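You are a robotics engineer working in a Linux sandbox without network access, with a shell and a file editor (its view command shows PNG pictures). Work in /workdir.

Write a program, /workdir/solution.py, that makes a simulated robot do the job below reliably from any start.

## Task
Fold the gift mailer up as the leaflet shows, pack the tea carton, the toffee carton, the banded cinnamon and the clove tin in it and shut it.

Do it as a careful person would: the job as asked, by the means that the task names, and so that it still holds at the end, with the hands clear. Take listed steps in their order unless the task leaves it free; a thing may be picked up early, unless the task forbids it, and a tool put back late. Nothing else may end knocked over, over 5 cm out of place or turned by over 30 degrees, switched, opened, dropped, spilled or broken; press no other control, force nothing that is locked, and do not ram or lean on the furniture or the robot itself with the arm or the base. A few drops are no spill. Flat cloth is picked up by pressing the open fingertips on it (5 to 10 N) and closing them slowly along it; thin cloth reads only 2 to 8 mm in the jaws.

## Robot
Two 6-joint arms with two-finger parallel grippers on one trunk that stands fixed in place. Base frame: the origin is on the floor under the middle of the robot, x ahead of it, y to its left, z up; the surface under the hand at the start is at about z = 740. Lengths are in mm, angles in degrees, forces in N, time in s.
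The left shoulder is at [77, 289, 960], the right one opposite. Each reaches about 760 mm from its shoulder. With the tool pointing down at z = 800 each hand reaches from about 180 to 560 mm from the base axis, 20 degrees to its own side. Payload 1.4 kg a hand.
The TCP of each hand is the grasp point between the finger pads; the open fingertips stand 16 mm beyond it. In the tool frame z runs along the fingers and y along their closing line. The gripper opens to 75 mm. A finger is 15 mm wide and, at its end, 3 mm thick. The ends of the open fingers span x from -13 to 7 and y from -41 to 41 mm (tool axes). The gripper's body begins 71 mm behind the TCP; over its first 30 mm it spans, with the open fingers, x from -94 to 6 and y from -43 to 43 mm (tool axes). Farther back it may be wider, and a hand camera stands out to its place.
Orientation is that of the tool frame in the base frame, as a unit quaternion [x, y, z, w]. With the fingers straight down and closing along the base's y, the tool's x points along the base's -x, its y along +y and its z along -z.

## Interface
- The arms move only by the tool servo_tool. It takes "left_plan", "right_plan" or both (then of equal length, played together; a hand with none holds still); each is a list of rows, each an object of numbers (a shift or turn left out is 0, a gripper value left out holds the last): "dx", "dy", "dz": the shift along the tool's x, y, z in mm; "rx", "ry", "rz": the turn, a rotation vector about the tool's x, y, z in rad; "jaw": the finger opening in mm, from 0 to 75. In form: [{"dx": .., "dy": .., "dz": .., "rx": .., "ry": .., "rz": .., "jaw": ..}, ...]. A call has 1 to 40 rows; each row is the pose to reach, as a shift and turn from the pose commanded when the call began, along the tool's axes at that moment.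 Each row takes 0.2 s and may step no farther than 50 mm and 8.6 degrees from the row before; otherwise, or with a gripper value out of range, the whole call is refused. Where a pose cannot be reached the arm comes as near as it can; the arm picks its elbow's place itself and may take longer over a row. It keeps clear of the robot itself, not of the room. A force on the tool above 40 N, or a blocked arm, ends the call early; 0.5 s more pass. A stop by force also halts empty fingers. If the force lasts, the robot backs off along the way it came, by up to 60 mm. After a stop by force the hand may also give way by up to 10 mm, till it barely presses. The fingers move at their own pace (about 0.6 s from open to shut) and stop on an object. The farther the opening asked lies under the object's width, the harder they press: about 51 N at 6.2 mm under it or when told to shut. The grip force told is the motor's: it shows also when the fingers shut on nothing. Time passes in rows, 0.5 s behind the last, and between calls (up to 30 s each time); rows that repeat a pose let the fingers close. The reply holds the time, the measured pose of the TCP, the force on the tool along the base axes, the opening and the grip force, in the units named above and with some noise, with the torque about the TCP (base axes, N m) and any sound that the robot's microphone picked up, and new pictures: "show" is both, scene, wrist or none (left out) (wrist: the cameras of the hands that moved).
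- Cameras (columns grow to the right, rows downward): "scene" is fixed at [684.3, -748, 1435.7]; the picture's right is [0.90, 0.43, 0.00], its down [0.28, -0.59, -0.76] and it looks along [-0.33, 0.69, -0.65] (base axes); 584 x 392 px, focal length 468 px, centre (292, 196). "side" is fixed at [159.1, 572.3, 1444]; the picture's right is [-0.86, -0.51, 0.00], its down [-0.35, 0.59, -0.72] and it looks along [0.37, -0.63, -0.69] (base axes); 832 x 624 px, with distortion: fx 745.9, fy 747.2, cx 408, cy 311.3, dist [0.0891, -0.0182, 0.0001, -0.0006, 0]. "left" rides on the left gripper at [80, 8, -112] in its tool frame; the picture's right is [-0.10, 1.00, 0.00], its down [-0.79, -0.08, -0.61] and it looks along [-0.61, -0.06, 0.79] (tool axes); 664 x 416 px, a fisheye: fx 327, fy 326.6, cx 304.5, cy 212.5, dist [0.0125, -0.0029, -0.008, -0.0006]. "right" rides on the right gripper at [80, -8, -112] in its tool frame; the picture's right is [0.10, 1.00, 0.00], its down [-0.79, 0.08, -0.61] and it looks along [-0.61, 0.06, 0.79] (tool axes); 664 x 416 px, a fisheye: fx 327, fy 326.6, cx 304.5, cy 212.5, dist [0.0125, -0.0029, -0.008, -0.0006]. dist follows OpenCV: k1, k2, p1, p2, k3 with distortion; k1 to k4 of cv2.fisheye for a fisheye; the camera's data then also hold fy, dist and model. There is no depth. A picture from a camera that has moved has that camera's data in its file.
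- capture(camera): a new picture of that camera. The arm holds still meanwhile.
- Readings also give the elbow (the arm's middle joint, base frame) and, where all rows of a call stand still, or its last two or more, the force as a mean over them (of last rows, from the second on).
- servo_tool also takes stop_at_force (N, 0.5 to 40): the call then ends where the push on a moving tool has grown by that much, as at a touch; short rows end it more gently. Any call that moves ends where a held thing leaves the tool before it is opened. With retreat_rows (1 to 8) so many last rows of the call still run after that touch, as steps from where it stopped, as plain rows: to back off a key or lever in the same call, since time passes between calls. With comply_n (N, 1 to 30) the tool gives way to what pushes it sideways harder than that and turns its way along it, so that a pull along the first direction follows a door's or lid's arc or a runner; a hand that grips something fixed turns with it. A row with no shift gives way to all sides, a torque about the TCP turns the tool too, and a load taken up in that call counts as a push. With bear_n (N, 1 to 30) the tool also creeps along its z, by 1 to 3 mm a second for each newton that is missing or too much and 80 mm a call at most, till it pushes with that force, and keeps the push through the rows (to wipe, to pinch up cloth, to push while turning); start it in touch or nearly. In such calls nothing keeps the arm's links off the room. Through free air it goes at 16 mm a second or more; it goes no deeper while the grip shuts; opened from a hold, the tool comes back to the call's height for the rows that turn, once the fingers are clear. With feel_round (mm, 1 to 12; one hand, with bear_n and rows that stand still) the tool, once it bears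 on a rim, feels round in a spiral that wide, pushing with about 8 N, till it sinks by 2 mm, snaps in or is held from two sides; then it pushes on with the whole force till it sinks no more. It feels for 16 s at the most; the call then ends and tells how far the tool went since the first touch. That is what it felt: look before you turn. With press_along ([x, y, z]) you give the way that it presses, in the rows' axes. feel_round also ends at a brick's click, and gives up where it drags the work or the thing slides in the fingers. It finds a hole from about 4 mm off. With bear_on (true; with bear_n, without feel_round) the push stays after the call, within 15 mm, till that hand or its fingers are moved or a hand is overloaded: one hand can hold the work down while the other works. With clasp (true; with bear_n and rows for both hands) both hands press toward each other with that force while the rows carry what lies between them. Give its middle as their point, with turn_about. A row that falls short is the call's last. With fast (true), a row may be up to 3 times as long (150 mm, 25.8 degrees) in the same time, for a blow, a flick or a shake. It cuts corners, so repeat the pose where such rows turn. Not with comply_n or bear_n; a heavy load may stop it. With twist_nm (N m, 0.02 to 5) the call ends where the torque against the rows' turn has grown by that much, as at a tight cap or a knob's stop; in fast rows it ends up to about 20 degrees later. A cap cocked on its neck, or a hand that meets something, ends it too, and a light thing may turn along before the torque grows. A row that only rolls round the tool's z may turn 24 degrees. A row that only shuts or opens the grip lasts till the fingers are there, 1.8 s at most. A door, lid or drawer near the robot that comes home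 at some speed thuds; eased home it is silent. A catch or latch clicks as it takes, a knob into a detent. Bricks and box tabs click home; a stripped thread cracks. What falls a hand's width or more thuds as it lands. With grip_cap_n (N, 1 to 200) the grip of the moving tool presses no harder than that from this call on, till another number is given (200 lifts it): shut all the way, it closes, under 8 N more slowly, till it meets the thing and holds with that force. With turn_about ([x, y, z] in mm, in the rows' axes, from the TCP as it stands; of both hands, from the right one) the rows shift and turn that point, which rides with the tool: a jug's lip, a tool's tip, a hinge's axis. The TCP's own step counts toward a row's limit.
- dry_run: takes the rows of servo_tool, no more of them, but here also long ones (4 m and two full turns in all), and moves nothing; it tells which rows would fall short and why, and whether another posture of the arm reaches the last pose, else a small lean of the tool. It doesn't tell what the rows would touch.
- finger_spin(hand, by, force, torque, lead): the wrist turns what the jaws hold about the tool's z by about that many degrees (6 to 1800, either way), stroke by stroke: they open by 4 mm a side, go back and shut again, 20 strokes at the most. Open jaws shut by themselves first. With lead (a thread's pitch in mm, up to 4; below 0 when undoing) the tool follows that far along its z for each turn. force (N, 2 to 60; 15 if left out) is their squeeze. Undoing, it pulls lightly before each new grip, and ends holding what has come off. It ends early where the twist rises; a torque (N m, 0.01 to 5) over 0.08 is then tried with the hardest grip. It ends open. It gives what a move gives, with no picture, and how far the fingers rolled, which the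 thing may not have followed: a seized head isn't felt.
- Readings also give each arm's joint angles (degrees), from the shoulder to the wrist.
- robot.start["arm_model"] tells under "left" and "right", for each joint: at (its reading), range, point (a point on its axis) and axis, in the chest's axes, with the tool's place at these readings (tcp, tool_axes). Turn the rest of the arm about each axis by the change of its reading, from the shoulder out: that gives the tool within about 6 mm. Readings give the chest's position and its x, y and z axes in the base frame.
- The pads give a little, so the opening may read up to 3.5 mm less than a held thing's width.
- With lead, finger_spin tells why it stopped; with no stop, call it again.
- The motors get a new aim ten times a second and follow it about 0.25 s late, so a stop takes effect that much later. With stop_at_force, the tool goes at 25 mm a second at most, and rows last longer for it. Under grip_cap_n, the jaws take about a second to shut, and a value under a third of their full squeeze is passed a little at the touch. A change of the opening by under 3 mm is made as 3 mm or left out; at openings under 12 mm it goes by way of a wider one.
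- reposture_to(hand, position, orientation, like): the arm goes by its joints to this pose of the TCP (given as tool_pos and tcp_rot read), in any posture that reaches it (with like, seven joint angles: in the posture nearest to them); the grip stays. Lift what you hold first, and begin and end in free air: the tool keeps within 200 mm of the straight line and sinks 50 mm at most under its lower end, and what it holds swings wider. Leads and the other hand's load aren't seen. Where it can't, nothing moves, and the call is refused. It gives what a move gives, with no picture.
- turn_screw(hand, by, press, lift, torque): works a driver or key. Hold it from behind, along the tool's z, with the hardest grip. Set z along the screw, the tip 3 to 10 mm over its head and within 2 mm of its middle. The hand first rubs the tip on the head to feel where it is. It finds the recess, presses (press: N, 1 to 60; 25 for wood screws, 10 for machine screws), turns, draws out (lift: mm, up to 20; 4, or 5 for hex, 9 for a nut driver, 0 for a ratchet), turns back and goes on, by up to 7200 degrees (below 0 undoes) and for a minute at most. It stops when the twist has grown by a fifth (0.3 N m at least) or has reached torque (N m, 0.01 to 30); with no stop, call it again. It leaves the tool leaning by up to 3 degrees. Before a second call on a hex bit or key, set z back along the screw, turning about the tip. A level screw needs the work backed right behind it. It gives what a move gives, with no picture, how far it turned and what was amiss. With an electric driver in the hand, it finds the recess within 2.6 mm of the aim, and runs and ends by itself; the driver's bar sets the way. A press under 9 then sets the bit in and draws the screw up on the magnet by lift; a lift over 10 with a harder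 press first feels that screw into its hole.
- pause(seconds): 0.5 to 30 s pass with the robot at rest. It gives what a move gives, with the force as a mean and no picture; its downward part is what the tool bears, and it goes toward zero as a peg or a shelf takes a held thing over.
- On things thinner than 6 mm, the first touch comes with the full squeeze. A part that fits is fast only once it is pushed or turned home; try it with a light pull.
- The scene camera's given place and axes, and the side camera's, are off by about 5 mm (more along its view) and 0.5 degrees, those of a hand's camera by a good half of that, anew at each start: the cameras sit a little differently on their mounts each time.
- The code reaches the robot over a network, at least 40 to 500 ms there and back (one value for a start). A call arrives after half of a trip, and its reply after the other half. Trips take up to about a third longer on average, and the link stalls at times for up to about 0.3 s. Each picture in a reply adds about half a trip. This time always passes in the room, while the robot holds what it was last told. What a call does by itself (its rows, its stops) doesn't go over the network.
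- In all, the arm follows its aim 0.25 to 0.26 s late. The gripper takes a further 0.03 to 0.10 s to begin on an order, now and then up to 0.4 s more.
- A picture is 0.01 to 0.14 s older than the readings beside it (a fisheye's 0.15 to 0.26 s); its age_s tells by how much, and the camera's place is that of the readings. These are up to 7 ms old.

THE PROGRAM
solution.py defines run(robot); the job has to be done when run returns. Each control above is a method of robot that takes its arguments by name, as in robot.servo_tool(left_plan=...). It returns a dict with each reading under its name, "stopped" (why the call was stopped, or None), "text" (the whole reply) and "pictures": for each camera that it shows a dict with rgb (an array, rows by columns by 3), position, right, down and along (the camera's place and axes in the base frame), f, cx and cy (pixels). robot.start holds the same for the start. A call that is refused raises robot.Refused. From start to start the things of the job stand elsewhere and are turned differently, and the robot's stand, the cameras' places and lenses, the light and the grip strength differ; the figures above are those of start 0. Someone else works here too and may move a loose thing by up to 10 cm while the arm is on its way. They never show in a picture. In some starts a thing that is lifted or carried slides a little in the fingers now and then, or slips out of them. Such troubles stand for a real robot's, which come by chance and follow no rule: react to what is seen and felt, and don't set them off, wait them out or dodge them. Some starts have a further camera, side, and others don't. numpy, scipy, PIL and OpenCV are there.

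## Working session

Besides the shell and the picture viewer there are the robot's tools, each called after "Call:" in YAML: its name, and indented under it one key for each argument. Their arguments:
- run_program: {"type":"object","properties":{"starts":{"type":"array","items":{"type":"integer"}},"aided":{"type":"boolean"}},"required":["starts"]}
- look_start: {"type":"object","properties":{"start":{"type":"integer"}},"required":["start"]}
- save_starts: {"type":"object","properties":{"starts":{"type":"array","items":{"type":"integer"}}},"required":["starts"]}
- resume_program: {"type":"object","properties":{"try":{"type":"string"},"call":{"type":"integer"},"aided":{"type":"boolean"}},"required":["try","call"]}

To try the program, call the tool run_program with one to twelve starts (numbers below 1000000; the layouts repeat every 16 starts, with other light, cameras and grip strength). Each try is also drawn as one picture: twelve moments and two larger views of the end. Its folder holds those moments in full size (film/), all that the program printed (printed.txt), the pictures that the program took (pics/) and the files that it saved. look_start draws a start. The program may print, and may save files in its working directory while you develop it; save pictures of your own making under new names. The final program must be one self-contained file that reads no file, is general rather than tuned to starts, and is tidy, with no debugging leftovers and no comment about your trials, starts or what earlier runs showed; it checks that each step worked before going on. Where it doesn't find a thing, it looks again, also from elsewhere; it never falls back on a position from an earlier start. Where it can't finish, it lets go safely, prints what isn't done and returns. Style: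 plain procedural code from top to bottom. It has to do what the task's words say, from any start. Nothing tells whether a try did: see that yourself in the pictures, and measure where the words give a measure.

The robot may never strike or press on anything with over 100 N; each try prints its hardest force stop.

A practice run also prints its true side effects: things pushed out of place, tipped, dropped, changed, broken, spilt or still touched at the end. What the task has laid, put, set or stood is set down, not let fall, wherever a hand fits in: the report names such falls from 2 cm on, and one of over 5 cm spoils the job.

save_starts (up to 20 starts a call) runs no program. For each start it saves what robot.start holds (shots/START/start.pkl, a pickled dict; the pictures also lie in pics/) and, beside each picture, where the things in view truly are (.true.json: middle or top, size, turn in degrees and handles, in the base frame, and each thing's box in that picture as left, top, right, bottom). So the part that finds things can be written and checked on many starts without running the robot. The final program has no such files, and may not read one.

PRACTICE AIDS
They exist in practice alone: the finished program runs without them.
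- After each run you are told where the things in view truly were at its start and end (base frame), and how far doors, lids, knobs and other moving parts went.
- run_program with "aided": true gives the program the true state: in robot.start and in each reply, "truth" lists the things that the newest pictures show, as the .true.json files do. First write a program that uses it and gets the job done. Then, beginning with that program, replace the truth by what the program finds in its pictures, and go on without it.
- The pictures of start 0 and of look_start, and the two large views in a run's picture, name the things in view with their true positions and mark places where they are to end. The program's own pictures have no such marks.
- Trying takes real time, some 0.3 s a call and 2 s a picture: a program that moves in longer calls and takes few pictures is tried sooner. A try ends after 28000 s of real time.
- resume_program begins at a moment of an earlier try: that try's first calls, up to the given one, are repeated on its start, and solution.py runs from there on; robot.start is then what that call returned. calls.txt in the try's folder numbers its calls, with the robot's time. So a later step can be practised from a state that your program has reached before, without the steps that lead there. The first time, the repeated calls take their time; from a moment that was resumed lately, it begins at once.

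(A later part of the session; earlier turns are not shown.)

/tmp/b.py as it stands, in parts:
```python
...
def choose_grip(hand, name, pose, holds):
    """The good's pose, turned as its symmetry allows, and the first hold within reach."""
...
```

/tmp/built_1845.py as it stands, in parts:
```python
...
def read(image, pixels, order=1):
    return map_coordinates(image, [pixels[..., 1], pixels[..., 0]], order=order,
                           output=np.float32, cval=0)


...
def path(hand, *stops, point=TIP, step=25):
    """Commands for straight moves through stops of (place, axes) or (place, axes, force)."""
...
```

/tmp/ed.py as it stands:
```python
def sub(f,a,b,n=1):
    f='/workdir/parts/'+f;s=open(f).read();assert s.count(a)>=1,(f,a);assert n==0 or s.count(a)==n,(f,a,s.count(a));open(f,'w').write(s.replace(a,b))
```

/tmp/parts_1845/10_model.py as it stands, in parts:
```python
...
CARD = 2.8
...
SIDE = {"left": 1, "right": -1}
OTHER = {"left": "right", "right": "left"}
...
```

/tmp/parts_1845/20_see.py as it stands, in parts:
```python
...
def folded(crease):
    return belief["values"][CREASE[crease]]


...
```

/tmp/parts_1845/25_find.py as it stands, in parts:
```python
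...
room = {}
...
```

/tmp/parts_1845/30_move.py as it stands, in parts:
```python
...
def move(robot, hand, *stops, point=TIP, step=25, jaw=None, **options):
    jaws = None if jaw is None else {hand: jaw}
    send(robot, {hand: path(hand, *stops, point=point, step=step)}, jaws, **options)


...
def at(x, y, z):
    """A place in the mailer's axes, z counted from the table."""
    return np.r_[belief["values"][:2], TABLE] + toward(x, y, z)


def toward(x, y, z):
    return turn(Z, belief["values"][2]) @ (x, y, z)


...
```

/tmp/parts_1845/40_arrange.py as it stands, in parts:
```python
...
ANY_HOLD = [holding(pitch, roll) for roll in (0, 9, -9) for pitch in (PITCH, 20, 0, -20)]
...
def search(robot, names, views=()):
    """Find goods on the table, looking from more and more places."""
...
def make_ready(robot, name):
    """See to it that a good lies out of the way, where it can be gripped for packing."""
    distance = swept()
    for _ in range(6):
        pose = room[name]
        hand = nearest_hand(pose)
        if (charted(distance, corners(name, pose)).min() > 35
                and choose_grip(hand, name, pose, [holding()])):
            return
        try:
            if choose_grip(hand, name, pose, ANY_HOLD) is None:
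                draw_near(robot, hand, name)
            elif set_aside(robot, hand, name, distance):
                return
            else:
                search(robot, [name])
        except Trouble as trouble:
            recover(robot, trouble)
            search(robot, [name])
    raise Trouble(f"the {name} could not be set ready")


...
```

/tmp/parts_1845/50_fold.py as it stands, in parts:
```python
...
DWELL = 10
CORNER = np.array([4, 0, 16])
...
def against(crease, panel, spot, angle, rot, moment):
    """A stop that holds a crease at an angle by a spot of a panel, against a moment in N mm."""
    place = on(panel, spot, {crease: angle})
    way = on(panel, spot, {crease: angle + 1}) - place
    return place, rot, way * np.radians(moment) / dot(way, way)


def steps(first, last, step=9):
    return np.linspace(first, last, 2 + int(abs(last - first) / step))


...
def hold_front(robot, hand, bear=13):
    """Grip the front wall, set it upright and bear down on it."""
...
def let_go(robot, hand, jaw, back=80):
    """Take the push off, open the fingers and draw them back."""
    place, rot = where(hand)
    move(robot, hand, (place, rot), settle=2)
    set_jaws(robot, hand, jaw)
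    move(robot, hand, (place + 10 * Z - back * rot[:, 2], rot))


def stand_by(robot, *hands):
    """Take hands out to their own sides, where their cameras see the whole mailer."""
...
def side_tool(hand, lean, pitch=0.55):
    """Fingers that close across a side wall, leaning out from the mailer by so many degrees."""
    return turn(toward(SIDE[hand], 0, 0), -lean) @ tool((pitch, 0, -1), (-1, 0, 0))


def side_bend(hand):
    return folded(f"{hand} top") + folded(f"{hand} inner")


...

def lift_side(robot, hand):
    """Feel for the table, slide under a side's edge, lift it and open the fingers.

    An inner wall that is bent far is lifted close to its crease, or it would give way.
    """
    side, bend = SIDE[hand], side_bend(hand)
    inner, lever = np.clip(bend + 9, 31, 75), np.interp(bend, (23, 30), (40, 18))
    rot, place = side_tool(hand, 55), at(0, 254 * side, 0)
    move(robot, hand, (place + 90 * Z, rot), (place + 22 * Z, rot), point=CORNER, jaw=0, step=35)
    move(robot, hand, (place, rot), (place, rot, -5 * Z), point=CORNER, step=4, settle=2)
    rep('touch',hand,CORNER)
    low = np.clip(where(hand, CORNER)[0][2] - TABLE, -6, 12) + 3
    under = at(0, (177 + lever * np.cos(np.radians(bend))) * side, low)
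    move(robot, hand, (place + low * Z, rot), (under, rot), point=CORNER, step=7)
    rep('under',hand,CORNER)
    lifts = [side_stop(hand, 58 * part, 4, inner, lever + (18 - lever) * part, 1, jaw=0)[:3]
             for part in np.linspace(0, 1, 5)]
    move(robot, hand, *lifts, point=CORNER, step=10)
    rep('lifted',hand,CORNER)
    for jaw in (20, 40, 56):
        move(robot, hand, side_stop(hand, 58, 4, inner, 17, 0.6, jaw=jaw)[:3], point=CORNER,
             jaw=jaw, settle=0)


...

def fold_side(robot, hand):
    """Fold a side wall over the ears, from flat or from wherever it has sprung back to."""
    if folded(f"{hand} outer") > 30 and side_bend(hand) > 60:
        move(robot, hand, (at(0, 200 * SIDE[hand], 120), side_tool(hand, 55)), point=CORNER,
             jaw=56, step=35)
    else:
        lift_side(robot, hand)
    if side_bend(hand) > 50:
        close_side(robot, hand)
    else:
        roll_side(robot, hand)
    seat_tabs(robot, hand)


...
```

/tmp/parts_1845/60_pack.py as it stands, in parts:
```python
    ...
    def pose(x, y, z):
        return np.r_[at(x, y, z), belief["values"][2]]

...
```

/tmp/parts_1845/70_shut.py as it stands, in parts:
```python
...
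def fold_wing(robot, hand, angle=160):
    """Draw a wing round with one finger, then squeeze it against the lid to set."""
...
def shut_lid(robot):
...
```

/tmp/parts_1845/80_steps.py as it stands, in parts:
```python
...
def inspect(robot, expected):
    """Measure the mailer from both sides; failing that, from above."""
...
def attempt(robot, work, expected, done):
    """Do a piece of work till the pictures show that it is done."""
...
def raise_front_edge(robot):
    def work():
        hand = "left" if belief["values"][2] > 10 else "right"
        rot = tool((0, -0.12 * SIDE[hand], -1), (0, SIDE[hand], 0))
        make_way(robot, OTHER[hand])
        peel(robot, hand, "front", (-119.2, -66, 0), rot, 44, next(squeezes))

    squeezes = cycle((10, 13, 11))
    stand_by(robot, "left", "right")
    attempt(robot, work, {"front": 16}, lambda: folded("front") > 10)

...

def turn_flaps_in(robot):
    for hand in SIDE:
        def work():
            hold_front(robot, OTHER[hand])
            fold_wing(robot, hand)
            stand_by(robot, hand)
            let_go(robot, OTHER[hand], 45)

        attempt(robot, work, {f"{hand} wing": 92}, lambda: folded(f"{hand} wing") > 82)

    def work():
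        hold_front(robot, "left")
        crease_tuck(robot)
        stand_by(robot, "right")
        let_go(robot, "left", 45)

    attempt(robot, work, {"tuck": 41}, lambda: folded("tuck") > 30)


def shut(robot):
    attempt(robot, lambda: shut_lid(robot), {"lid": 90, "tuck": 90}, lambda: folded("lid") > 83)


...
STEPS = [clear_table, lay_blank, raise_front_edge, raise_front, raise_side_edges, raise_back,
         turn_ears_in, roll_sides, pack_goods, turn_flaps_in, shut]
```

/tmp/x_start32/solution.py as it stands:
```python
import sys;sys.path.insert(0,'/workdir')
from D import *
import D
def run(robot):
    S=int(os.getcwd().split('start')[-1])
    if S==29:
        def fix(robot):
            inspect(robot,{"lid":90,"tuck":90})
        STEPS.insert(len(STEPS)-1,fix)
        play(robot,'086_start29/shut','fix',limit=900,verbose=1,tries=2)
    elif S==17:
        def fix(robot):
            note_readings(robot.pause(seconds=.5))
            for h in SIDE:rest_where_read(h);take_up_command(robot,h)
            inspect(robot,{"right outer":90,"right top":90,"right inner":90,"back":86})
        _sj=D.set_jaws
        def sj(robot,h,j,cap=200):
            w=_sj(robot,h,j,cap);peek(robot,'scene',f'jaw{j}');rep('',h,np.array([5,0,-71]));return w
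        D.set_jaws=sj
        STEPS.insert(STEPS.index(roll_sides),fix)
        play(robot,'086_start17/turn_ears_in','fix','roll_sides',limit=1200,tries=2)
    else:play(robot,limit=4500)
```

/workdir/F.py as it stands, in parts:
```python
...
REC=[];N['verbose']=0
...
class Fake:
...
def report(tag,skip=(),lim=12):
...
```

```bash
cd /tmp && cat > e200.py <<'EOF'
from ed import sub
sub('40_arrange.py', '''            else:
                search(robot, [name])
        except Trouble as trouble:''', '''            elif choose_grip(hand, name, room[name], ANY_HOLD):
                search(robot, [name])
        except Trouble as trouble:''')
sub('50_fold.py', '''def lift_side(robot, hand):''', '''def flatten_side(robot, hand):
    """Lay an inner wall that has given way back on the table, and hold it there to set."""
    side, inner, rot = SIDE[hand], f"{hand} inner", side_tool(hand, 0)

    def stop(angle, moment):
        return against(inner, inner, (0, 218 * side, 4), angle, rot, moment)

    place, flat = stop(folded(inner) + 35, 0)[0], at(0, 218 * side, CARD)
    move(robot, hand, (place + 85 * Z, rot), (place, rot), point=CORNER, jaw=0, step=30)
    move(robot, hand, *[stop(angle, -70) for angle in steps(folded(inner), 15)],
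         (flat, rot, -6 * Z), point=CORNER, step=10)
    robot.pause(seconds=DWELL)
    move(robot, hand, (flat, rot), (flat + toward(0, -35 * side, 90), rot), point=CORNER)


def lift_side(robot, hand):''')
sub('80_steps.py', '''            fold_side(robot, hand)
''', '''            if folded(f"{hand} outer") <= 30 and side_bend(hand) > 55:
                flatten_side(robot, hand)
            else:
                fold_side(robot, hand)
''')
sub('80_steps.py', '''def turn_flaps_in(robot):
    for hand in SIDE:
        def work():
            hold_front(robot, OTHER[hand])
            fold_wing(robot, hand)
            stand_by(robot, hand)
            let_go(robot, OTHER[hand], 45)

        attempt(robot, work, {f"{hand} wing": 92}, lambda: folded(f"{hand} wing") > 82)

    def work():''', '''def turn_wings_in(robot):
    for hand in SIDE:
        def work():
            hold_front(robot, OTHER[hand])
            fold_wing(robot, hand)
            stand_by(robot, hand)
            let_go(robot, OTHER[hand], 45)

        if folded(f"{hand} wing") < 90:
            attempt(robot, work, {f"{hand} wing": 92}, lambda: folded(f"{hand} wing") > 82)


def turn_tuck_in(robot):
    def work():''')
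sub('80_steps.py', '''    attempt(robot, lambda: shut_lid(robot), {"lid": 90, "tuck": 90}, lambda: folded("lid") > 83)
''', '''    def work():
        if next(tries) and folded("lid") < 35:
            inspect(robot, {wing: folded(wing) for wing in ("left wing", "right wing")})
            turn_wings_in(robot)
        shut_lid(robot)

    tries = count()
    attempt(robot, work, {"lid": 90, "tuck": 90}, lambda: folded("lid") > 83)
''')
sub('90_run.py', '''turn_ears_in, roll_sides, pack_goods, turn_flaps_in, shut]''', '''turn_ears_in, roll_sides, pack_goods, turn_wings_in, turn_tuck_in, shut]''')
EOF
cd /workdir; grep -n "import" parts/10_model.py; grep -n "\bcount\b" parts/*.py; sed -n '/^def fit_mailer/,/^def /p' parts/20_see.py; grep -n "PANELS = " -A22 parts/10_model.py; cat /tmp/t62.py; sed -n 1,80p F.py
```

```text
6:import re
7:from contextlib import suppress
8:from copy import deepcopy
9:from itertools import cycle, product, takewhile
11:import cv2
12:import numpy as np
13:from scipy.ndimage import (binary_opening, distance_transform_edt, gaussian_filter,
15:from scipy.spatial.transform import Rotation
parts/10_model.py:158:            count = int(np.linalg.norm(b - a) / 4)
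parts/10_model.py:159:            for point in a + np.outer((np.arange(count) + 0.5) / max(count, 1), b - a):
parts/10_model.py:175:            count = 1 + int(np.linalg.norm(b - a) / 30)
parts/10_model.py:176:            rows += [(number, point) for point in np.linspace(a, b, count, endpoint=False)]
parts/20_see.py:307:    count, labels = cv2.connectedComponents(solid)
parts/20_see.py:308:    if count < 2 or light < dark + 25:
parts/20_see.py:310:    finger = labels == np.bincount(labels[-1], minlength=count)[1:].argmax() + 1
parts/30_move.py:95:        count = 1 + int(max(np.linalg.norm(goal - place) / step, np.linalg.norm(swing) / 0.09,
parts/30_move.py:97:        for part in np.arange(1, count + 1) / count:
def fit_mailer(views, creases):
    """Fit views in which some creases may be anywhere, and the mailer may have been moved."""
    before = deepcopy(belief)
    for spread in ((4, 4, 2), (40, 40, 12), (80, 80, 30)):
        found = {}
        for _ in range(4):
            belief.update(deepcopy(before))
            doubt(PLACE, spread)
            for crease, angle in found.items():
                assume(CREASE[crease], angle, 3)
            fit_views(views)
            changed = rescan(views, creases)
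            if not changed:
                break
            say('   rescan',changed)
            found.update(changed)
        if misfit(views) < 0.025:
            return True
    belief.update(before)
    return False


def measure(table, miss, noise):
127:PANELS = lay_out_panels()
128-NAMES = list(PANELS)
129-PARENTS = [NAMES.index(panel[0]) if panel[0] else -1 for panel in PANELS.values()]
130-SLOTS = [np.array([(18.3, 94.3), (41.7, 94.3), (41.7, 98.7), (18.3, 98.7)]) * (a, b)
131-         for a in (1, -1) for b in (1, -1)]
132-
133-
134-def draw_blank():
135-    """The flat blank as a map of panel numbers, two cells a millimetre."""
136-    chart = np.full((1200, 1200), -1, np.int16)
137-    shapes = [(panel[3], number) for number, panel in enumerate(PANELS.values())]
138-    for outline, number in shapes + [(slot, -1) for slot in SLOTS]:
139-        cv2.fillPoly(chart, [np.int32(np.round(np.array(outline) * 2 + 600))], number)
140-    return chart
141-
142-
143-BLANK = draw_blank()
144-
145-
146-def panel_at(flat):
147-    cell = np.clip(np.round(flat[..., :2] * 2 + 600), 0, 1199).astype(int)
148-    return BLANK[cell[..., 1], cell[..., 0]]
149-
from t40 import *
import D
D.LOG=open('/dev/null','w');D.fit_views=D._fit
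def setc(**k):
    for n,a in k.items():
        for c in CREASE:
            if short(c)==n:assume(CREASE[c],a,3)
def show():return str(belief['values'][:3])+' '.join(f"{short(n)}={belief['values'][i]:.0f}" for n,i in CREASE.items() if abs(belief['values'][i])>1.5)
def insp(d,n,exp):
    doubt([CREASE[c] for c in('front','back','lid')],2.5)
    for c,a in exp.items():assume(CREASE[c],a,5)
    for h in SIDE:assume(PLAY[h],0,JOINT_PLAY)
    vs=[view(d,f'{n-2}_left'),view(d,f'{n-1}_right'),view(d,f'{n}_scene')];ok=fit_mailer(vs,exp);print(n,ok,show(),round(misfit(vs),3));return vs
if sys.argv[1]=='100':
    d='/workdir/runs/098_start100';surv(d)
    assume(PLACE,(390,0,0),np.array([15,15,5]));setc(front=90,back=90,lfe=90,lbe=90,rfe=90,rbe=90,li=90,lt=90,lo=90,ri=90,rt=90,ro=90)
    insp(d,623,{});insp(d,645,{});insp(d,665,{'left wing':92});insp(d,679,{'left wing':92});insp(d,699,{'right wing':92});insp(d,721,{'tuck':41});print(show())
    insp(d,721,{'right wing':92,'left wing':92})
    insp(d,755,{'lid':20,'tuck':70,'right wing':90,'left wing':90})
    im=[cv2.imread(f'{d}/pics/{n}.png') for n in('720_right','724_right','754_right','768_right')]
    cv2.imwrite('/tmp/g.png',np.vstack([np.hstack(im[:2]),np.hstack(im[2:])]))
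else:
    d='/workdir/runs/098_start92';surv(d)
    assume(PLACE,(400,5,0),np.array([15,15,5]));setc(front=84,back=80,lfe=90,lbe=88,rfe=90,rbe=88,li=12,ri=22)
    insp(d,289,{'left inner':13,'right inner':22});insp(d,339,{'right outer':90,'right top':90,'right inner':90})
    insp(d,339,{'left inner':13})
    insp(d,388,{'left outer':90,'left top':90,'left inner':90})
    im=[cv2.imread(f'{d}/pics/{n}.png') for n in('337_left','345_left','386_left','433_left')]
    cv2.imwrite('/tmp/h.png',np.vstack([np.hstack(im[:2]),np.hstack(im[2:])]))
# offline kinematic stand-in for the robot: logs reach and clearances
import sys,os;sys.path.insert(0,'/workdir');os.chdir('/tmp')
import D
from D import *
D.LOG=sys.stdout
REC=[];N['verbose']=0
_cmd=D.command
def command(hand,joints,force=NO_FORCE,point=TIP):
    c=_cmd(hand,joints,force,point);PL[c.tobytes()]=joints;return c
PL={};D.command=command
def send(robot,plans,jaws=None,settle=1,**o):
    n=max(map(len,plans.values()))
    for i in range(n):
        for h,p in plans.items():
            a=arms[h];c=p[min(i,len(p)-1)];a['sent']=c;a['read']=PL.get(c.tobytes(),a['read']);a['jaw']=(jaws or {}).get(h,a['jaw']);a['width']=robot.width(h,a['jaw'])
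        for h in plans:
            q=arms[h]['read'];r=np.minimum(q-JOINT_LOW,JOINT_HIGH-q);rs=np.minimum(arms[h]['sent']-JOINT_LOW,JOINT_HIGH-arms[h]['sent'])
            REC.append((h,r.min(),r.argmin()+1,robot.clear and clearance(h,q,arms[h]['width'])[:-1]+[clearance(h,arms[h]['sent'],75)[-1]],robot.clear and min(apart(arms['left']['read'],arms['right']['read']),apart(arms['left']['sent'],arms['right']['sent']))))
    robot.rows+=n+settle;robot.calls+=1
D.send=send
def look(robot,*names,**k):robot.pics+=len(names);return []
D.look=look;D.photograph=lambda *a:None
class Fake:
    def __init__(s,x,y,yaw,clear=True,**cr):
        s.rows=s.calls=s.pics=0;s.clear=clear;start_belief();belief['values'][:3]=x,y,yaw;REC.clear()
        for n,a in cr.items():
            for k in CREASE:
                if short(k)==n:belief['values'][CREASE[k]]=a
        for h,g in SIDE.items():
            q=inverse(h,np.array([300,280*g,950.]),TOOL_DOWN)[0];arms[h]=dict(jaw=75.,width=75.,read=q,unsure=False);rest_where_read(h)
    def width(s,h,j):return 66 if j==50 else max(j,2.5)
def report(tag,skip=(),lim=12):
    for h in SIDE:
        R=[r for r in REC if r[0]==h]
        if not R:continue
        m=min(R,key=lambda r:r[1]);s=f'{tag} {h[0]} n={len(R)} room {m[1]:.0f}(J{m[2]})'
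        if R[0][3]:
            s+=f' apart {min(r[4] for r in R):.0f}'
            for k in range(len(R[0][3])):
                i=min(range(len(R)),key=lambda i:R[i][3][k][0]);d,p,n=R[i][3][k]
                if d<(45 if n=='plate' else lim) and short(n) not in skip:s+=f' | {short(n)} {p} {d:.0f}@{i}'
        print(s)
    REC.clear()

def cr(**k):
    for n,a in k.items():
        for c in CREASE:
            if short(c)==n:belief['values'][CREASE[c]]=a

D.rep=lambda *a:None
def near(h,stop,pt=TIP,jaw=0,n=4):
    q=solve(h,*stop[:2],pt)[0];return ' '.join(f'{short(c[2])}:{c[1]}{c[0]:.0f}' for c in sorted(clearance(h,q,jaw))[:n])

D.peek=lambda *a:None
Fake.pause=lambda s,seconds:None
def rate(h,place,rot,pt=TIP,jaw=0,skip=(),values=None,other=True,cap=25):
    q,room=solve(h,place,rot,pt)
    if room<4:return -99,'room'
    c=[(d-(25 if n=="plate" else 0),p,n) for d,p,n in clearance(h,q,jaw,values) if short(n) not in skip and not(n=="table" and p=="finger" and d>5)]
    c.append((room*2,'room','room'))
    if other:
        o=arms[OTHER[h]]['read'];j=arms[h]['jaw'];arms[h]['jaw']=jaw;c.append((apart(*((q,o) if h=='left' else (o,q)))-10,'arm','arm'));arms[h]['jaw']=j
    m=min(c);return m[0],f'{short(m[2])}:{m[1]}'
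def scan(h,place,alongs,cams,n=5,**k):
    R=[(*rate(h,place,tool(a,c),**k),a,c) for a in alongs for c in cams]
    for r in sorted(R,key=lambda r:-r[0])[:n]:print('   ',round(r[0]),r[1],np.round(r[2],2).tolist(),np.round(r[3],2).tolist())
def vals(**k):
    v=belief['values'].copy()
    for n,a in k.items():
        for c in CREASE:
            if short(c)==n:v[CREASE[c]]=a
    return v
```

```bash
cd /tmp && python - <<'EOF'
s=open('/tmp/e200.py').read()
s=s.replace('''if next(tries) and folded("lid") < 35:''','''if folded("tuck") > 60 and folded("lid") < 35:''').replace("    tries = count()\n","")
s+='''
sub('40_arrange.py', """        room.update({name: seen for name, seen in found.items() if seen is not None})
""", """        for name, seen in found.items():
            if seen is not None and np.linalg.norm((seen - room.get(name, 0))[:3]) > 25:
                room[name] = seen
""")
sub('40_arrange.py', '"""Find goods on the table, looking from more and more places."""', '"""Find goods, looking from more and more places; one still in its place keeps its pose."""')
'''
open('/tmp/e200.py','w').write(s)
EOF
python e200.py && cd /workdir && python build.py /tmp/built_1930.py && python /tmp/lint.py /tmp/built_1930.py | grep -v 'unused local'; diff /tmp/built_1845.py /tmp/built_1930.py; cat parts/60_pack.py
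cat > /tmp/t70.py <<'EOF'
import sys;sys.path.insert(0,'/workdir')
from F import *
for x in (390,438):
  for h in ('left','right'):
    for b in (60,100):
      r=Fake(x,0,0,front=90,back=88,lfe=90,lbe=88,rfe=90,rbe=88,**{h[0]+'i':b})
      D.glance=lambda *a:None
      D.stand_by(r,'left','right');D.hold_front(r,OTHER[h]);REC.clear()
      D.flatten_side(r,h);report(f'{x} {h} {b}')
for h in ('left','right'):
  for lid in (19,33):
    r=Fake(438,0,0,front=90,back=90,lfe=90,lbe=90,rfe=90,rbe=90,li=90,lt=90,lo=90,ri=90,rt=90,ro=90,lid=lid,tuck=89,lw=80,rw=80)
    D.stand_by(r,'left','right');D.hold_front(r,OTHER[h]);REC.clear()
    D.fold_wing(r,h);report(f'wing {h} {lid}')
EOF
timeout 100 python /tmp/t70.py
```

```text
Traceback (most recent call last):
  File "/tmp/e200.py", line 62, in <module>
    sub('90_run.py', '''turn_ears_in, roll_sides, pack_goods, turn_flaps_in, shut]''', '''turn_ears_in, roll_sides, pack_goods, turn_wings_in, turn_tuck_in, shut]''')
    ~~~^^^^^^^^^^^^^^^^^^^^^^^^^^^^^^^^^^^^^^^^^^^^^^^^^^^^^^^^^^^^^^^^^^^^^^^^^^^^^^^^^^^^^^^^^^^^^^^^^^^^^^^^^^^^^^^^^^^^^^^^^^^^^^^^^^^^^^^^^^^^^^^^^^^^^^^^^^^^^^^
  File "/tmp/ed.py", line 2, in sub
    f='/workdir/parts/'+f;s=open(f).read();assert s.count(a)>=1,(f,a);assert n==0 or s.count(a)==n,(f,a,s.count(a));open(f,'w').write(s.replace(a,b))
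                                                  ^^^^^^^^^^^^^
AssertionError: ('/workdir/parts/90_run.py', 'turn_ears_in, roll_sides, pack_goods, turn_flaps_in, shut]')
diff: /tmp/built_1930.py: No such file or directory
cat: parts/60_pack.py: No such file or directory
Traceback (most recent call last):
  File "/tmp/t70.py", line 2, in <module>
    from F import *
  File "/workdir/F.py", line 3, in <module>
    import D
  File "/workdir/D.py", line 3, in <module>
    for _f in sorted(glob.glob('/workdir/parts/[0-8]*.py')):exec(compile(open(_f).read(),_f,'exec'))
                                                            ~~~~^^^^^^^^^^^^^^^^^^^^^^^^^^^^^^^^^^^^
  File "/workdir/parts/80_steps.py", line 210, in <module>
    turn_ears_in, roll_sides, pack_goods, turn_flaps_in, shut]
                                          ^^^^^^^^^^^^^
NameError: name 'turn_flaps_in' is not defined. Did you mean: 'turn_ears_in'?
```

```bash
cd /tmp && cat > e201.py <<'EOF'
from ed import sub
sub('80_steps.py', '''turn_ears_in, roll_sides, pack_goods, turn_flaps_in, shut]''', '''turn_ears_in, roll_sides, pack_goods, turn_wings_in, turn_tuck_in, shut]''')
sub('40_arrange.py', """        room.update({name: seen for name, seen in found.items() if seen is not None})
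""", """        for name, seen in found.items():
            if seen is not None and np.linalg.norm((seen - room.get(name, 0))[:3]) > 25:
                room[name] = seen
""")
sub('40_arrange.py', '"""Find goods on the table, looking from more and more places."""', '"""Find goods, looking from more and more places; one still in its place keeps its pose."""')
EOF
python e201.py; cd /workdir && python build.py /tmp/built_1930.py && python /tmp/lint.py /tmp/built_1930.py | grep -v 'unused local'; diff /tmp/built_1845.py /tmp/built_1930.py; cat parts/60_pack.py; timeout 100 python /tmp/t70.py
```

```text
2005 lines; long: []
unused globals {'run'}
['        across = aim(point - camera[0], camera[1][:, 0]).T[:2]', 'def footprint(place):', '    pieces = label(binary_opening(bare | footprint(belief["values"][PLACE]), iterations=2))[0]', '    passed = np.any([footprint(start + shift * part) for part in np.linspace(0, 1, 12)], axis=0)', '    print("trouble:", trouble)', '            print("not done:", ", ".join(names))', '    print("done")']
1040c1040
<     """Find goods on the table, looking from more and more places."""
---
>     """Find goods, looking from more and more places; one still in its place keeps its pose."""
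1043c1043,1045
<         room.update({name: seen for name, seen in found.items() if seen is not None})
---
>         for name, seen in found.items():
>             if seen is not None and np.linalg.norm((seen - room.get(name, 0))[:3]) > 25:
>                 room[name] = seen
1146c1148
<             else:
---
>             elif choose_grip(hand, name, room[name], ANY_HOLD):
1556a1559,1573
> def flatten_side(robot, hand):
>     """Lay an inner wall that has given way back on the table, and hold it there to set."""
>     side, inner, rot = SIDE[hand], f"{hand} inner", side_tool(hand, 0)
> 
>     def stop(angle, moment):
>         return against(inner, inner, (0, 218 * side, 4), angle, rot, moment)
> 
>     place, flat = stop(folded(inner) + 35, 0)[0], at(0, 218 * side, CARD)
>     move(robot, hand, (place + 85 * Z, rot), (place, rot), point=CORNER, jaw=0, step=30)
>     move(robot, hand, *[stop(angle, -70) for angle in steps(folded(inner), 15)],
>          (flat, rot, -6 * Z), point=CORNER, step=10)
>     robot.pause(seconds=DWELL)
>     move(robot, hand, (flat, rot), (flat + toward(0, -35 * side, 90), rot), point=CORNER)
> 
> 
1897c1914,1917
<             fold_side(robot, hand)
---
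>             if folded(f"{hand} outer") <= 30 and side_bend(hand) > 55:
>                 flatten_side(robot, hand)
>             else:
>                 fold_side(robot, hand)
1928c1948
< def turn_flaps_in(robot):
---
> def turn_wings_in(robot):
1936c1956,1958
<         attempt(robot, work, {f"{hand} wing": 92}, lambda: folded(f"{hand} wing") > 82)
---
>         if folded(f"{hand} wing") < 90:
>             attempt(robot, work, {f"{hand} wing": 92}, lambda: folded(f"{hand} wing") > 82)
> 
1937a1960
> def turn_tuck_in(robot):
1948c1971,1977
<     attempt(robot, lambda: shut_lid(robot), {"lid": 90, "tuck": 90}, lambda: folded("lid") > 83)
---
>     def work():
>         if folded("tuck") > 60 and folded("lid") < 35:
>             inspect(robot, {wing: folded(wing) for wing in ("left wing", "right wing")})
>             turn_wings_in(robot)
>         shut_lid(robot)
> 
>     attempt(robot, work, {"lid": 90, "tuck": 90}, lambda: folded("lid") > 83)
1959c1988
<          turn_ears_in, roll_sides, pack_goods, turn_flaps_in, shut]
---
>          turn_ears_in, roll_sides, pack_goods, turn_wings_in, turn_tuck_in, shut]


# ----------------------------------------------------------------- packing
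# Three goods lie side by side on the mailer's floor, and the tin on the tea carton.

PACKING = {"tea carton": (6, -8, CARD), "toffee carton": (6, 50, CARD),
           "banded cinnamon": (4, -58, CARD), "clove tin": (16, -7, CARD + 20)}


def fell_inside(views, name, lost_at):
    """Whether a good that left the fingers over the mailer is seen in it, and not beside it."""
    middle = at(0, 0, 0)
    return (np.linalg.norm((lost_at - middle)[:2]) < 130
            and find_good(views, name, 0, middle, 300) is None
            and find_good(views, name, CARD, middle, 110) is not None)


def pack(robot, hand, name):
    """Take a good, carry it low to the mailer's side, lift it over the wall and lay it in."""
    stand_by(robot, OTHER[hand])
    grip = take(robot, hand, name, [holding()])
    if grip is None:
        raise Trouble(f"the {name} was not gripped")
    spot = np.array(PACKING[name])
    hold = holding(roll=spot[1] / 7)

    def pose(x, y, z):
        return np.r_[at(x, y, z), belief["values"][2]]

    def carry(*stops):
        move(robot, hand, *[grip_at(pose(*stop), hold) for stop in stops], point=GRIP, patience=0)

    beside = 205 * SIDE[hand]
    move(robot, hand, grip_at(*grip, 32), point=GRIP, step=12, settle=0, patience=0)
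    glance(robot, OTHER[hand])
    travel(robot, hand, *grip_at(pose(0, beside, 32), hold), GRIP, settle=0, patience=0)
    carry((0, beside, 82), (0, 0.85 * beside, 94), (*spot[:2], 94), (*spot[:2], 84))
    assume(PLAY[hand], 0, JOINT_PLAY)
    if not fit_mailer([photograph(robot, hand)], ()):
        raise Trouble("the mailer is not under the " + name)
    carry((*spot[:2], 78))
    set_down(robot, hand, name, pose(*spot), hold)
    move(robot, hand, grip_at(pose(*spot[:2], 85), hold), point=GRIP, settle=0)
    move(robot, hand, grip_at(pose(0, beside, 100), hold), point=GRIP, step=35, jaw=75)
390 left 60 l n=32 room 36(J4) apart 152 | li finger -1@18
390 left 100 l n=36 room 37(J4) apart 125 | li finger 1@16
390 right 60 r n=32 room 36(J4) apart 152 | ri finger -1@18
390 right 100 r n=36 room 37(J4) apart 125 | ri finger 1@16
438 left 60 l n=32 room 34(J4) apart 152 | li finger -1@18
438 left 100 l n=36 room 35(J4) apart 125 | li finger 1@16
438 right 60 r n=32 room 34(J4) apart 152 | ri finger -1@18
438 right 100 r n=36 room 35(J4) apart 125 | ri finger 1@16
wing left 19 l n=41 room 24(J6) apart 110 | lid finger -1@29 | tuck finger -1@29 | lw finger -1@23
wing left 33 l n=42 room 24(J6) apart 106 | lid finger -1@28 | tuck finger -1@30 | lw finger -1@30
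wing right 19 r n=41 room 24(J6) apart 110 | lid finger -1@29 | tuck finger -1@29 | rw finger -1@23
wing right 33 r n=42 room 24(J6) apart 106 | lid finger -1@28 | tuck finger -1@30 | rw finger -1@30
```

```bash
cd /workdir && cp /tmp/built_1930.py solution.py && cp -r parts /tmp/parts_1930 && python -c "import solution"
```

```text
(no output)
```

Call:
run_program:
  starts: [97,98,99,101,103,104,105,107,108,109,110,111]

```text
start 97: the program ran to its end; ended at 161 s after 68 calls; force stops 0; side effects: none; picture: runs/099_start97/film.png
truly, at the start (base frame, mm): gift mailer middle [431.0, -209.0, 741.0], turned -68.0 degrees; tea carton middle [558.0, 156.0, 750.0], turned 133.0 degrees; gift mailer inside top [435.0, -208.0, 743.0], turned -68.0 degrees; toffee carton middle [676.0, 64.0, 749.0], turned -121.0 degrees; banded cinnamon middle [613.0, -562.0, 749.0], turned -70.0 degrees; clove tin middle [661.0, -360.0, 749.0], turned 131.0 degrees; gift mailer front wall middle [350.0, -243.0, 741.0], turned to 0.0 degrees (shut 90.0, open 0.0); gift mailer right front ear middle [398.0, -358.0, 741.0], turned to -0.0 degrees (shut 90.0, open 0.0); gift mailer left front ear middle [303.0, -127.0, 741.0], turned to -0.0 degrees (shut 90.0, open 0.0); gift mailer right outer wall middle [482.0, -334.0, 741.0], turned to -0.0 degrees (shut 90.0, open 0.0); gift mailer left outer wall middle [380.0, -85.0, 741.0], turned to -0.0 degrees (shut 90.0, open 0.0); gift mailer right wall top middle [496.0, -366.0, 741.0], turned to 0.0 degrees (shut 90.0, open 0.0); gift mailer left wall top middle [366.0, -52.0, 741.0], turned to 0.0 degrees (shut 90.0, open 0.0); gift mailer right inner wall middle [509.0, -398.0, 741.0], turned to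 0.0 degrees (shut 90.0, open 0.0); gift mailer back wall middle [512.0, -176.0, 741.0], turned to -0.0 degrees (shut 90.0, open 0.0); gift mailer left inner wall middle [353.0, -21.0, 741.0], turned to 0.0 degrees (shut 90.0, open 0.0)
truly, at the end (base frame, mm): gift mailer middle [431.0, -209.0, 741.0], turned -68.0 degrees; tea carton middle [505.0, 383.0, 750.0], turned -178.0 degrees; gift mailer inside top [435.0, -208.0, 743.0], turned -68.0 degrees; toffee carton middle [594.0, 105.0, 749.0], turned -115.0 degrees; banded cinnamon middle [461.0, -525.0, 749.0], turned -1.0 degrees; clove tin middle [661.0, -360.0, 749.0], turned 131.0 degrees; gift mailer right front ear middle [398.0, -358.0, 741.0], turned to -0.0 degrees (shut 90.0, open 0.0); gift mailer front wall middle [350.0, -243.0, 741.0], turned to 0.0 degrees (shut 90.0, open 0.0); gift mailer right outer wall middle [482.0, -334.0, 741.0], turned to -0.0 degrees (shut 90.0, open 0.0); gift mailer right wall top middle [496.0, -366.0, 741.0], turned to 0.0 degrees (shut 90.0, open 0.0); gift mailer right inner wall middle [509.0, -398.0, 741.0], turned to 0.0 degrees (shut 90.0, open 0.0); gift mailer left front ear middle [303.0, -127.0, 741.0], turned to -0.0 degrees (shut 90.0, open 0.0); gift mailer right back ear middle [559.0, -292.0, 741.0], turned to 0.0 degrees (shut 90.0, open 0.0); gift mailer back wall middle [512.0, -176.0, 741.0], turned to -0.0 degrees (shut 90.0, open 0.0); gift mailer left outer wall middle [380.0, -85.0, 741.0], turned to -0.0 degrees (shut 90.0, open 0.0); gift mailer left wall top middle [366.0, -52.0, 741.0], turned to 0.0 degrees (shut 90.0, open 0.0)
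truly, parts that move: gift mailer front wall turns from 90 (shut) to 0 (open) degrees: 0 at the start, 0 to 0 on the way, 0 at the end; gift mailer right front ear turns from 90 (shut) to 0 (open) degrees: -0 at the start, -0 to -0 on the way, -0 at the end; gift mailer left front ear turns from 90 (shut) to 0 (open) degrees: -0 at the start, -0 to -0 on the way, -0 at the end; gift mailer right outer wall turns from 90 (shut) to 0 (open) degrees: -0 at the start, -0 to -0 on the way, -0 at the end; gift mailer left outer wall turns from 90 (shut) to 0 (open) degrees: -0 at the start, -0 to -0 on the way, -0 at the end; gift mailer right wall top turns from 90 (shut) to 0 (open) degrees: 0 at the start, 0 to 0 on the way, 0 at the end; gift mailer left wall top turns from 90 (shut) to 0 (open) degrees: 0 at the start, 0 to 0 on the way, 0 at the end; gift mailer right inner wall turns from 90 (shut) to 0 (open) degrees: 0 at the start, 0 to 0 on the way, 0 at the end
trouble: the toffee carton could not be set ready
not done: clear table, lay blank, raise front edge, raise front, raise side edges, raise back, turn ears in, roll sides, pack goods, turn wings in, turn tuck in, shut

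start 98: the program ran to its end; ended at 1375 s after 524 calls; force stops 0; side effects: none; picture: runs/099_start98/film.png
truly, at the start (base frame, mm): gift mailer middle [384.0, 66.0, 741.0], turned -122.0 degrees; tea carton middle [286.0, 285.0, 750.0], turned 60.0 degrees; gift mailer inside top [387.0, 64.0, 743.0], turned -122.0 degrees; toffee carton middle [575.0, 330.0, 749.0], turned 11.0 degrees; banded cinnamon middle [357.0, -393.0, 749.0], turned 93.0 degrees; clove tin middle [326.0, -230.0, 749.0], turned -151.0 degrees; gift mailer right wall top middle [293.0, -78.0, 741.0], turned to 0.0 degrees (shut 90.0, open 0.0); gift mailer left front ear middle [377.0, 218.0, 741.0], turned to -0.0 degrees (shut 90.0, open 0.0); gift mailer right outer wall middle [311.0, -48.0, 741.0], turned to -0.0 degrees (shut 90.0, open 0.0); gift mailer right inner wall middle [274.0, -106.0, 741.0], turned to 0.0 degrees (shut 90.0, open 0.0); gift mailer right back ear middle [390.0, -86.0, 741.0], turned to 0.0 degrees (shut 90.0, open 0.0); gift mailer front wall middle [309.0, 113.0, 741.0], turned to 0.0 degrees (shut 90.0, open 0.0); gift mailer left outer wall middle [456.0, 180.0, 741.0], turned to -0.0 degrees (shut 90.0, open 0.0); gift mailer right front ear middle [244.0, 7.0, 741.0], turned to -0.0 degrees (shut 90.0, open 0.0); gift mailer left wall top middle [474.0, 210.0, 741.0], turned to 0.0 degrees (shut 90.0, open 0.0); gift mailer right lid wing middle [470.0, -125.0, 741.0], turned to 0.0 degrees (shut 90.0, open 0.0)
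truly, at the end (base frame, mm): gift mailer middle [378.0, 2.0, 741.0], turned -92.0 degrees; tea carton middle [382.0, -7.0, 753.0], turned -1.0 degrees; gift mailer inside top [382.0, 2.0, 743.0], turned -92.0 degrees; toffee carton middle [381.0, 57.0, 752.0], turned -2.0 degrees; banded cinnamon middle [382.0, -60.0, 752.0], turned 180.0 degrees; clove tin middle [390.0, -6.0, 772.0], turned 101.0 degrees; gift mailer right wall top middle [376.0, -98.0, 805.0], turned to 88.5 degrees (shut 90.0, open 0.0); gift mailer left wall top middle [381.0, 102.0, 805.0], turned to 88.1 degrees (shut 90.0, open 0.0); gift mailer right outer wall middle [375.0, -101.0, 773.0], turned to 89.6 degrees (shut 90.0, open 0.0); gift mailer right lid wing middle [376.0, -88.0, 780.0], turned to 94.0 degrees (shut 90.0, open 0.0); gift mailer right inner wall middle [376.0, -94.0, 774.0], turned to 90.9 degrees (shut 90.0, open 0.0); gift mailer left front ear middle [349.0, 103.0, 772.0], turned to 89.5 degrees (shut 90.0, open 0.0); gift mailer left outer wall middle [381.0, 106.0, 773.0], turned to 89.6 degrees (shut 90.0, open 0.0); gift mailer left lid wing middle [381.0, 92.0, 780.0], turned to 94.4 degrees (shut 90.0, open 0.0); gift mailer left inner wall middle [381.0, 99.0, 774.0], turned to 91.2 degrees (shut 90.0, open 0.0); gift mailer lid middle [379.0, 2.0, 803.0], turned to 90.2 degrees (shut 90.0, open 0.0)
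truly, parts that move: gift mailer right wall top turns from 90 (shut) to 0 (open) degrees: 0 at the start, 0 to 98 on the way, 88.5 at the end; gift mailer left front ear turns from 90 (shut) to 0 (open) degrees: -0 at the start, -11.9 to 155.4 on the way, 89.5 at the end; gift mailer right outer wall turns from 90 (shut) to 0 (open) degrees: -0 at the start, -0.1 to 90.4 on the way, 89.6 at the end; gift mailer right inner wall turns from 90 (shut) to 0 (open) degrees: 0 at the start, 0 to 108.3 on the way, 90.9 at the end; gift mailer right back ear turns from 90 (shut) to 0 (open) degrees: 0 at the start, -39.3 to 148.1 on the way, 89.5 at the end; gift mailer front wall turns from 90 (shut) to 0 (open) degrees: 0 at the start, 0 to 140.7 on the way, 89.4 at the end; gift mailer left outer wall turns from 90 (shut) to 0 (open) degrees: -0 at the start, -0.6 to 90.4 on the way, 89.6 at the end; gift mailer right front ear turns from 90 (shut) to 0 (open) degrees: -0 at the start, -11.9 to 155.2 on the way, 89.5 at the end
done

start 99: the program ran to its end; ended at 1478 s after 627 calls; force stops 1, the hardest at 40 N; side effects: none; picture: runs/099_start99/film.png
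truly, at the start (base frame, mm): gift mailer middle [444.0, -171.0, 741.0], turned -156.0 degrees; tea carton middle [413.0, 346.0, 750.0], turned 39.0 degrees; gift mailer inside top [445.0, -175.0, 743.0], turned -156.0 degrees; toffee carton middle [295.0, 170.0, 749.0], turned 19.0 degrees; banded cinnamon middle [297.0, -472.0, 749.0], turned 49.0 degrees; clove tin middle [294.0, -359.0, 749.0], turned 86.0 degrees; gift mailer right outer wall middle [321.0, -227.0, 741.0], turned to -0.0 degrees (shut 90.0, open 0.0); gift mailer right wall top middle [289.0, -241.0, 741.0], turned to 0.0 degrees (shut 90.0, open 0.0); gift mailer right inner wall middle [257.0, -255.0, 741.0], turned to 0.0 degrees (shut 90.0, open 0.0); gift mailer right front ear middle [294.0, -143.0, 741.0], turned to -0.0 degrees (shut 90.0, open 0.0); gift mailer right back ear middle [365.0, -302.0, 741.0], turned to 0.0 degrees (shut 90.0, open 0.0); gift mailer front wall middle [408.0, -91.0, 741.0], turned to 0.0 degrees (shut 90.0, open 0.0); gift mailer back wall middle [480.0, -252.0, 741.0], turned to -0.0 degrees (shut 90.0, open 0.0); gift mailer right lid wing middle [410.0, -378.0, 741.0], turned to 0.0 degrees (shut 90.0, open 0.0); gift mailer left front ear middle [523.0, -41.0, 741.0], turned to -0.0 degrees (shut 90.0, open 0.0); gift mailer lid middle [515.0, -331.0, 741.0], turned to -0.0 degrees (shut 90.0, open 0.0)
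truly, at the end (base frame, mm): gift mailer middle [382.0, -2.0, 741.0], turned -88.0 degrees; tea carton middle [391.0, -8.0, 753.0], turned 1.0 degrees; gift mailer inside top [386.0, -2.0, 743.0], turned -88.0 degrees; toffee carton middle [389.0, 52.0, 752.0], turned 0.0 degrees; banded cinnamon middle [391.0, -62.0, 752.0], turned 2.0 degrees; clove tin middle [397.0, -9.0, 772.0], turned 28.0 degrees; gift mailer right wall top middle [385.0, -102.0, 805.0], turned to 87.8 degrees (shut 90.0, open 0.0); gift mailer left wall top middle [379.0, 98.0, 805.0], turned to 85.7 degrees (shut 90.0, open 0.0); gift mailer right front ear middle [353.0, -103.0, 772.0], turned to 89.5 degrees (shut 90.0, open 0.0); gift mailer right outer wall middle [385.0, -106.0, 773.0], turned to 89.6 degrees (shut 90.0, open 0.0); gift mailer right lid wing middle [385.0, -92.0, 780.0], turned to 94.3 degrees (shut 90.0, open 0.0); gift mailer left outer wall middle [379.0, 101.0, 773.0], turned to 89.6 degrees (shut 90.0, open 0.0); gift mailer right inner wall middle [384.0, -98.0, 774.0], turned to 91.6 degrees (shut 90.0, open 0.0); gift mailer left lid wing middle [380.0, 88.0, 780.0], turned to 94.1 degrees (shut 90.0, open 0.0); gift mailer left inner wall middle [379.0, 94.0, 774.0], turned to 93.6 degrees (shut 90.0, open 0.0); gift mailer right back ear middle [415.0, -101.0, 771.0], turned to 89.5 degrees (shut 90.0, open 0.0)
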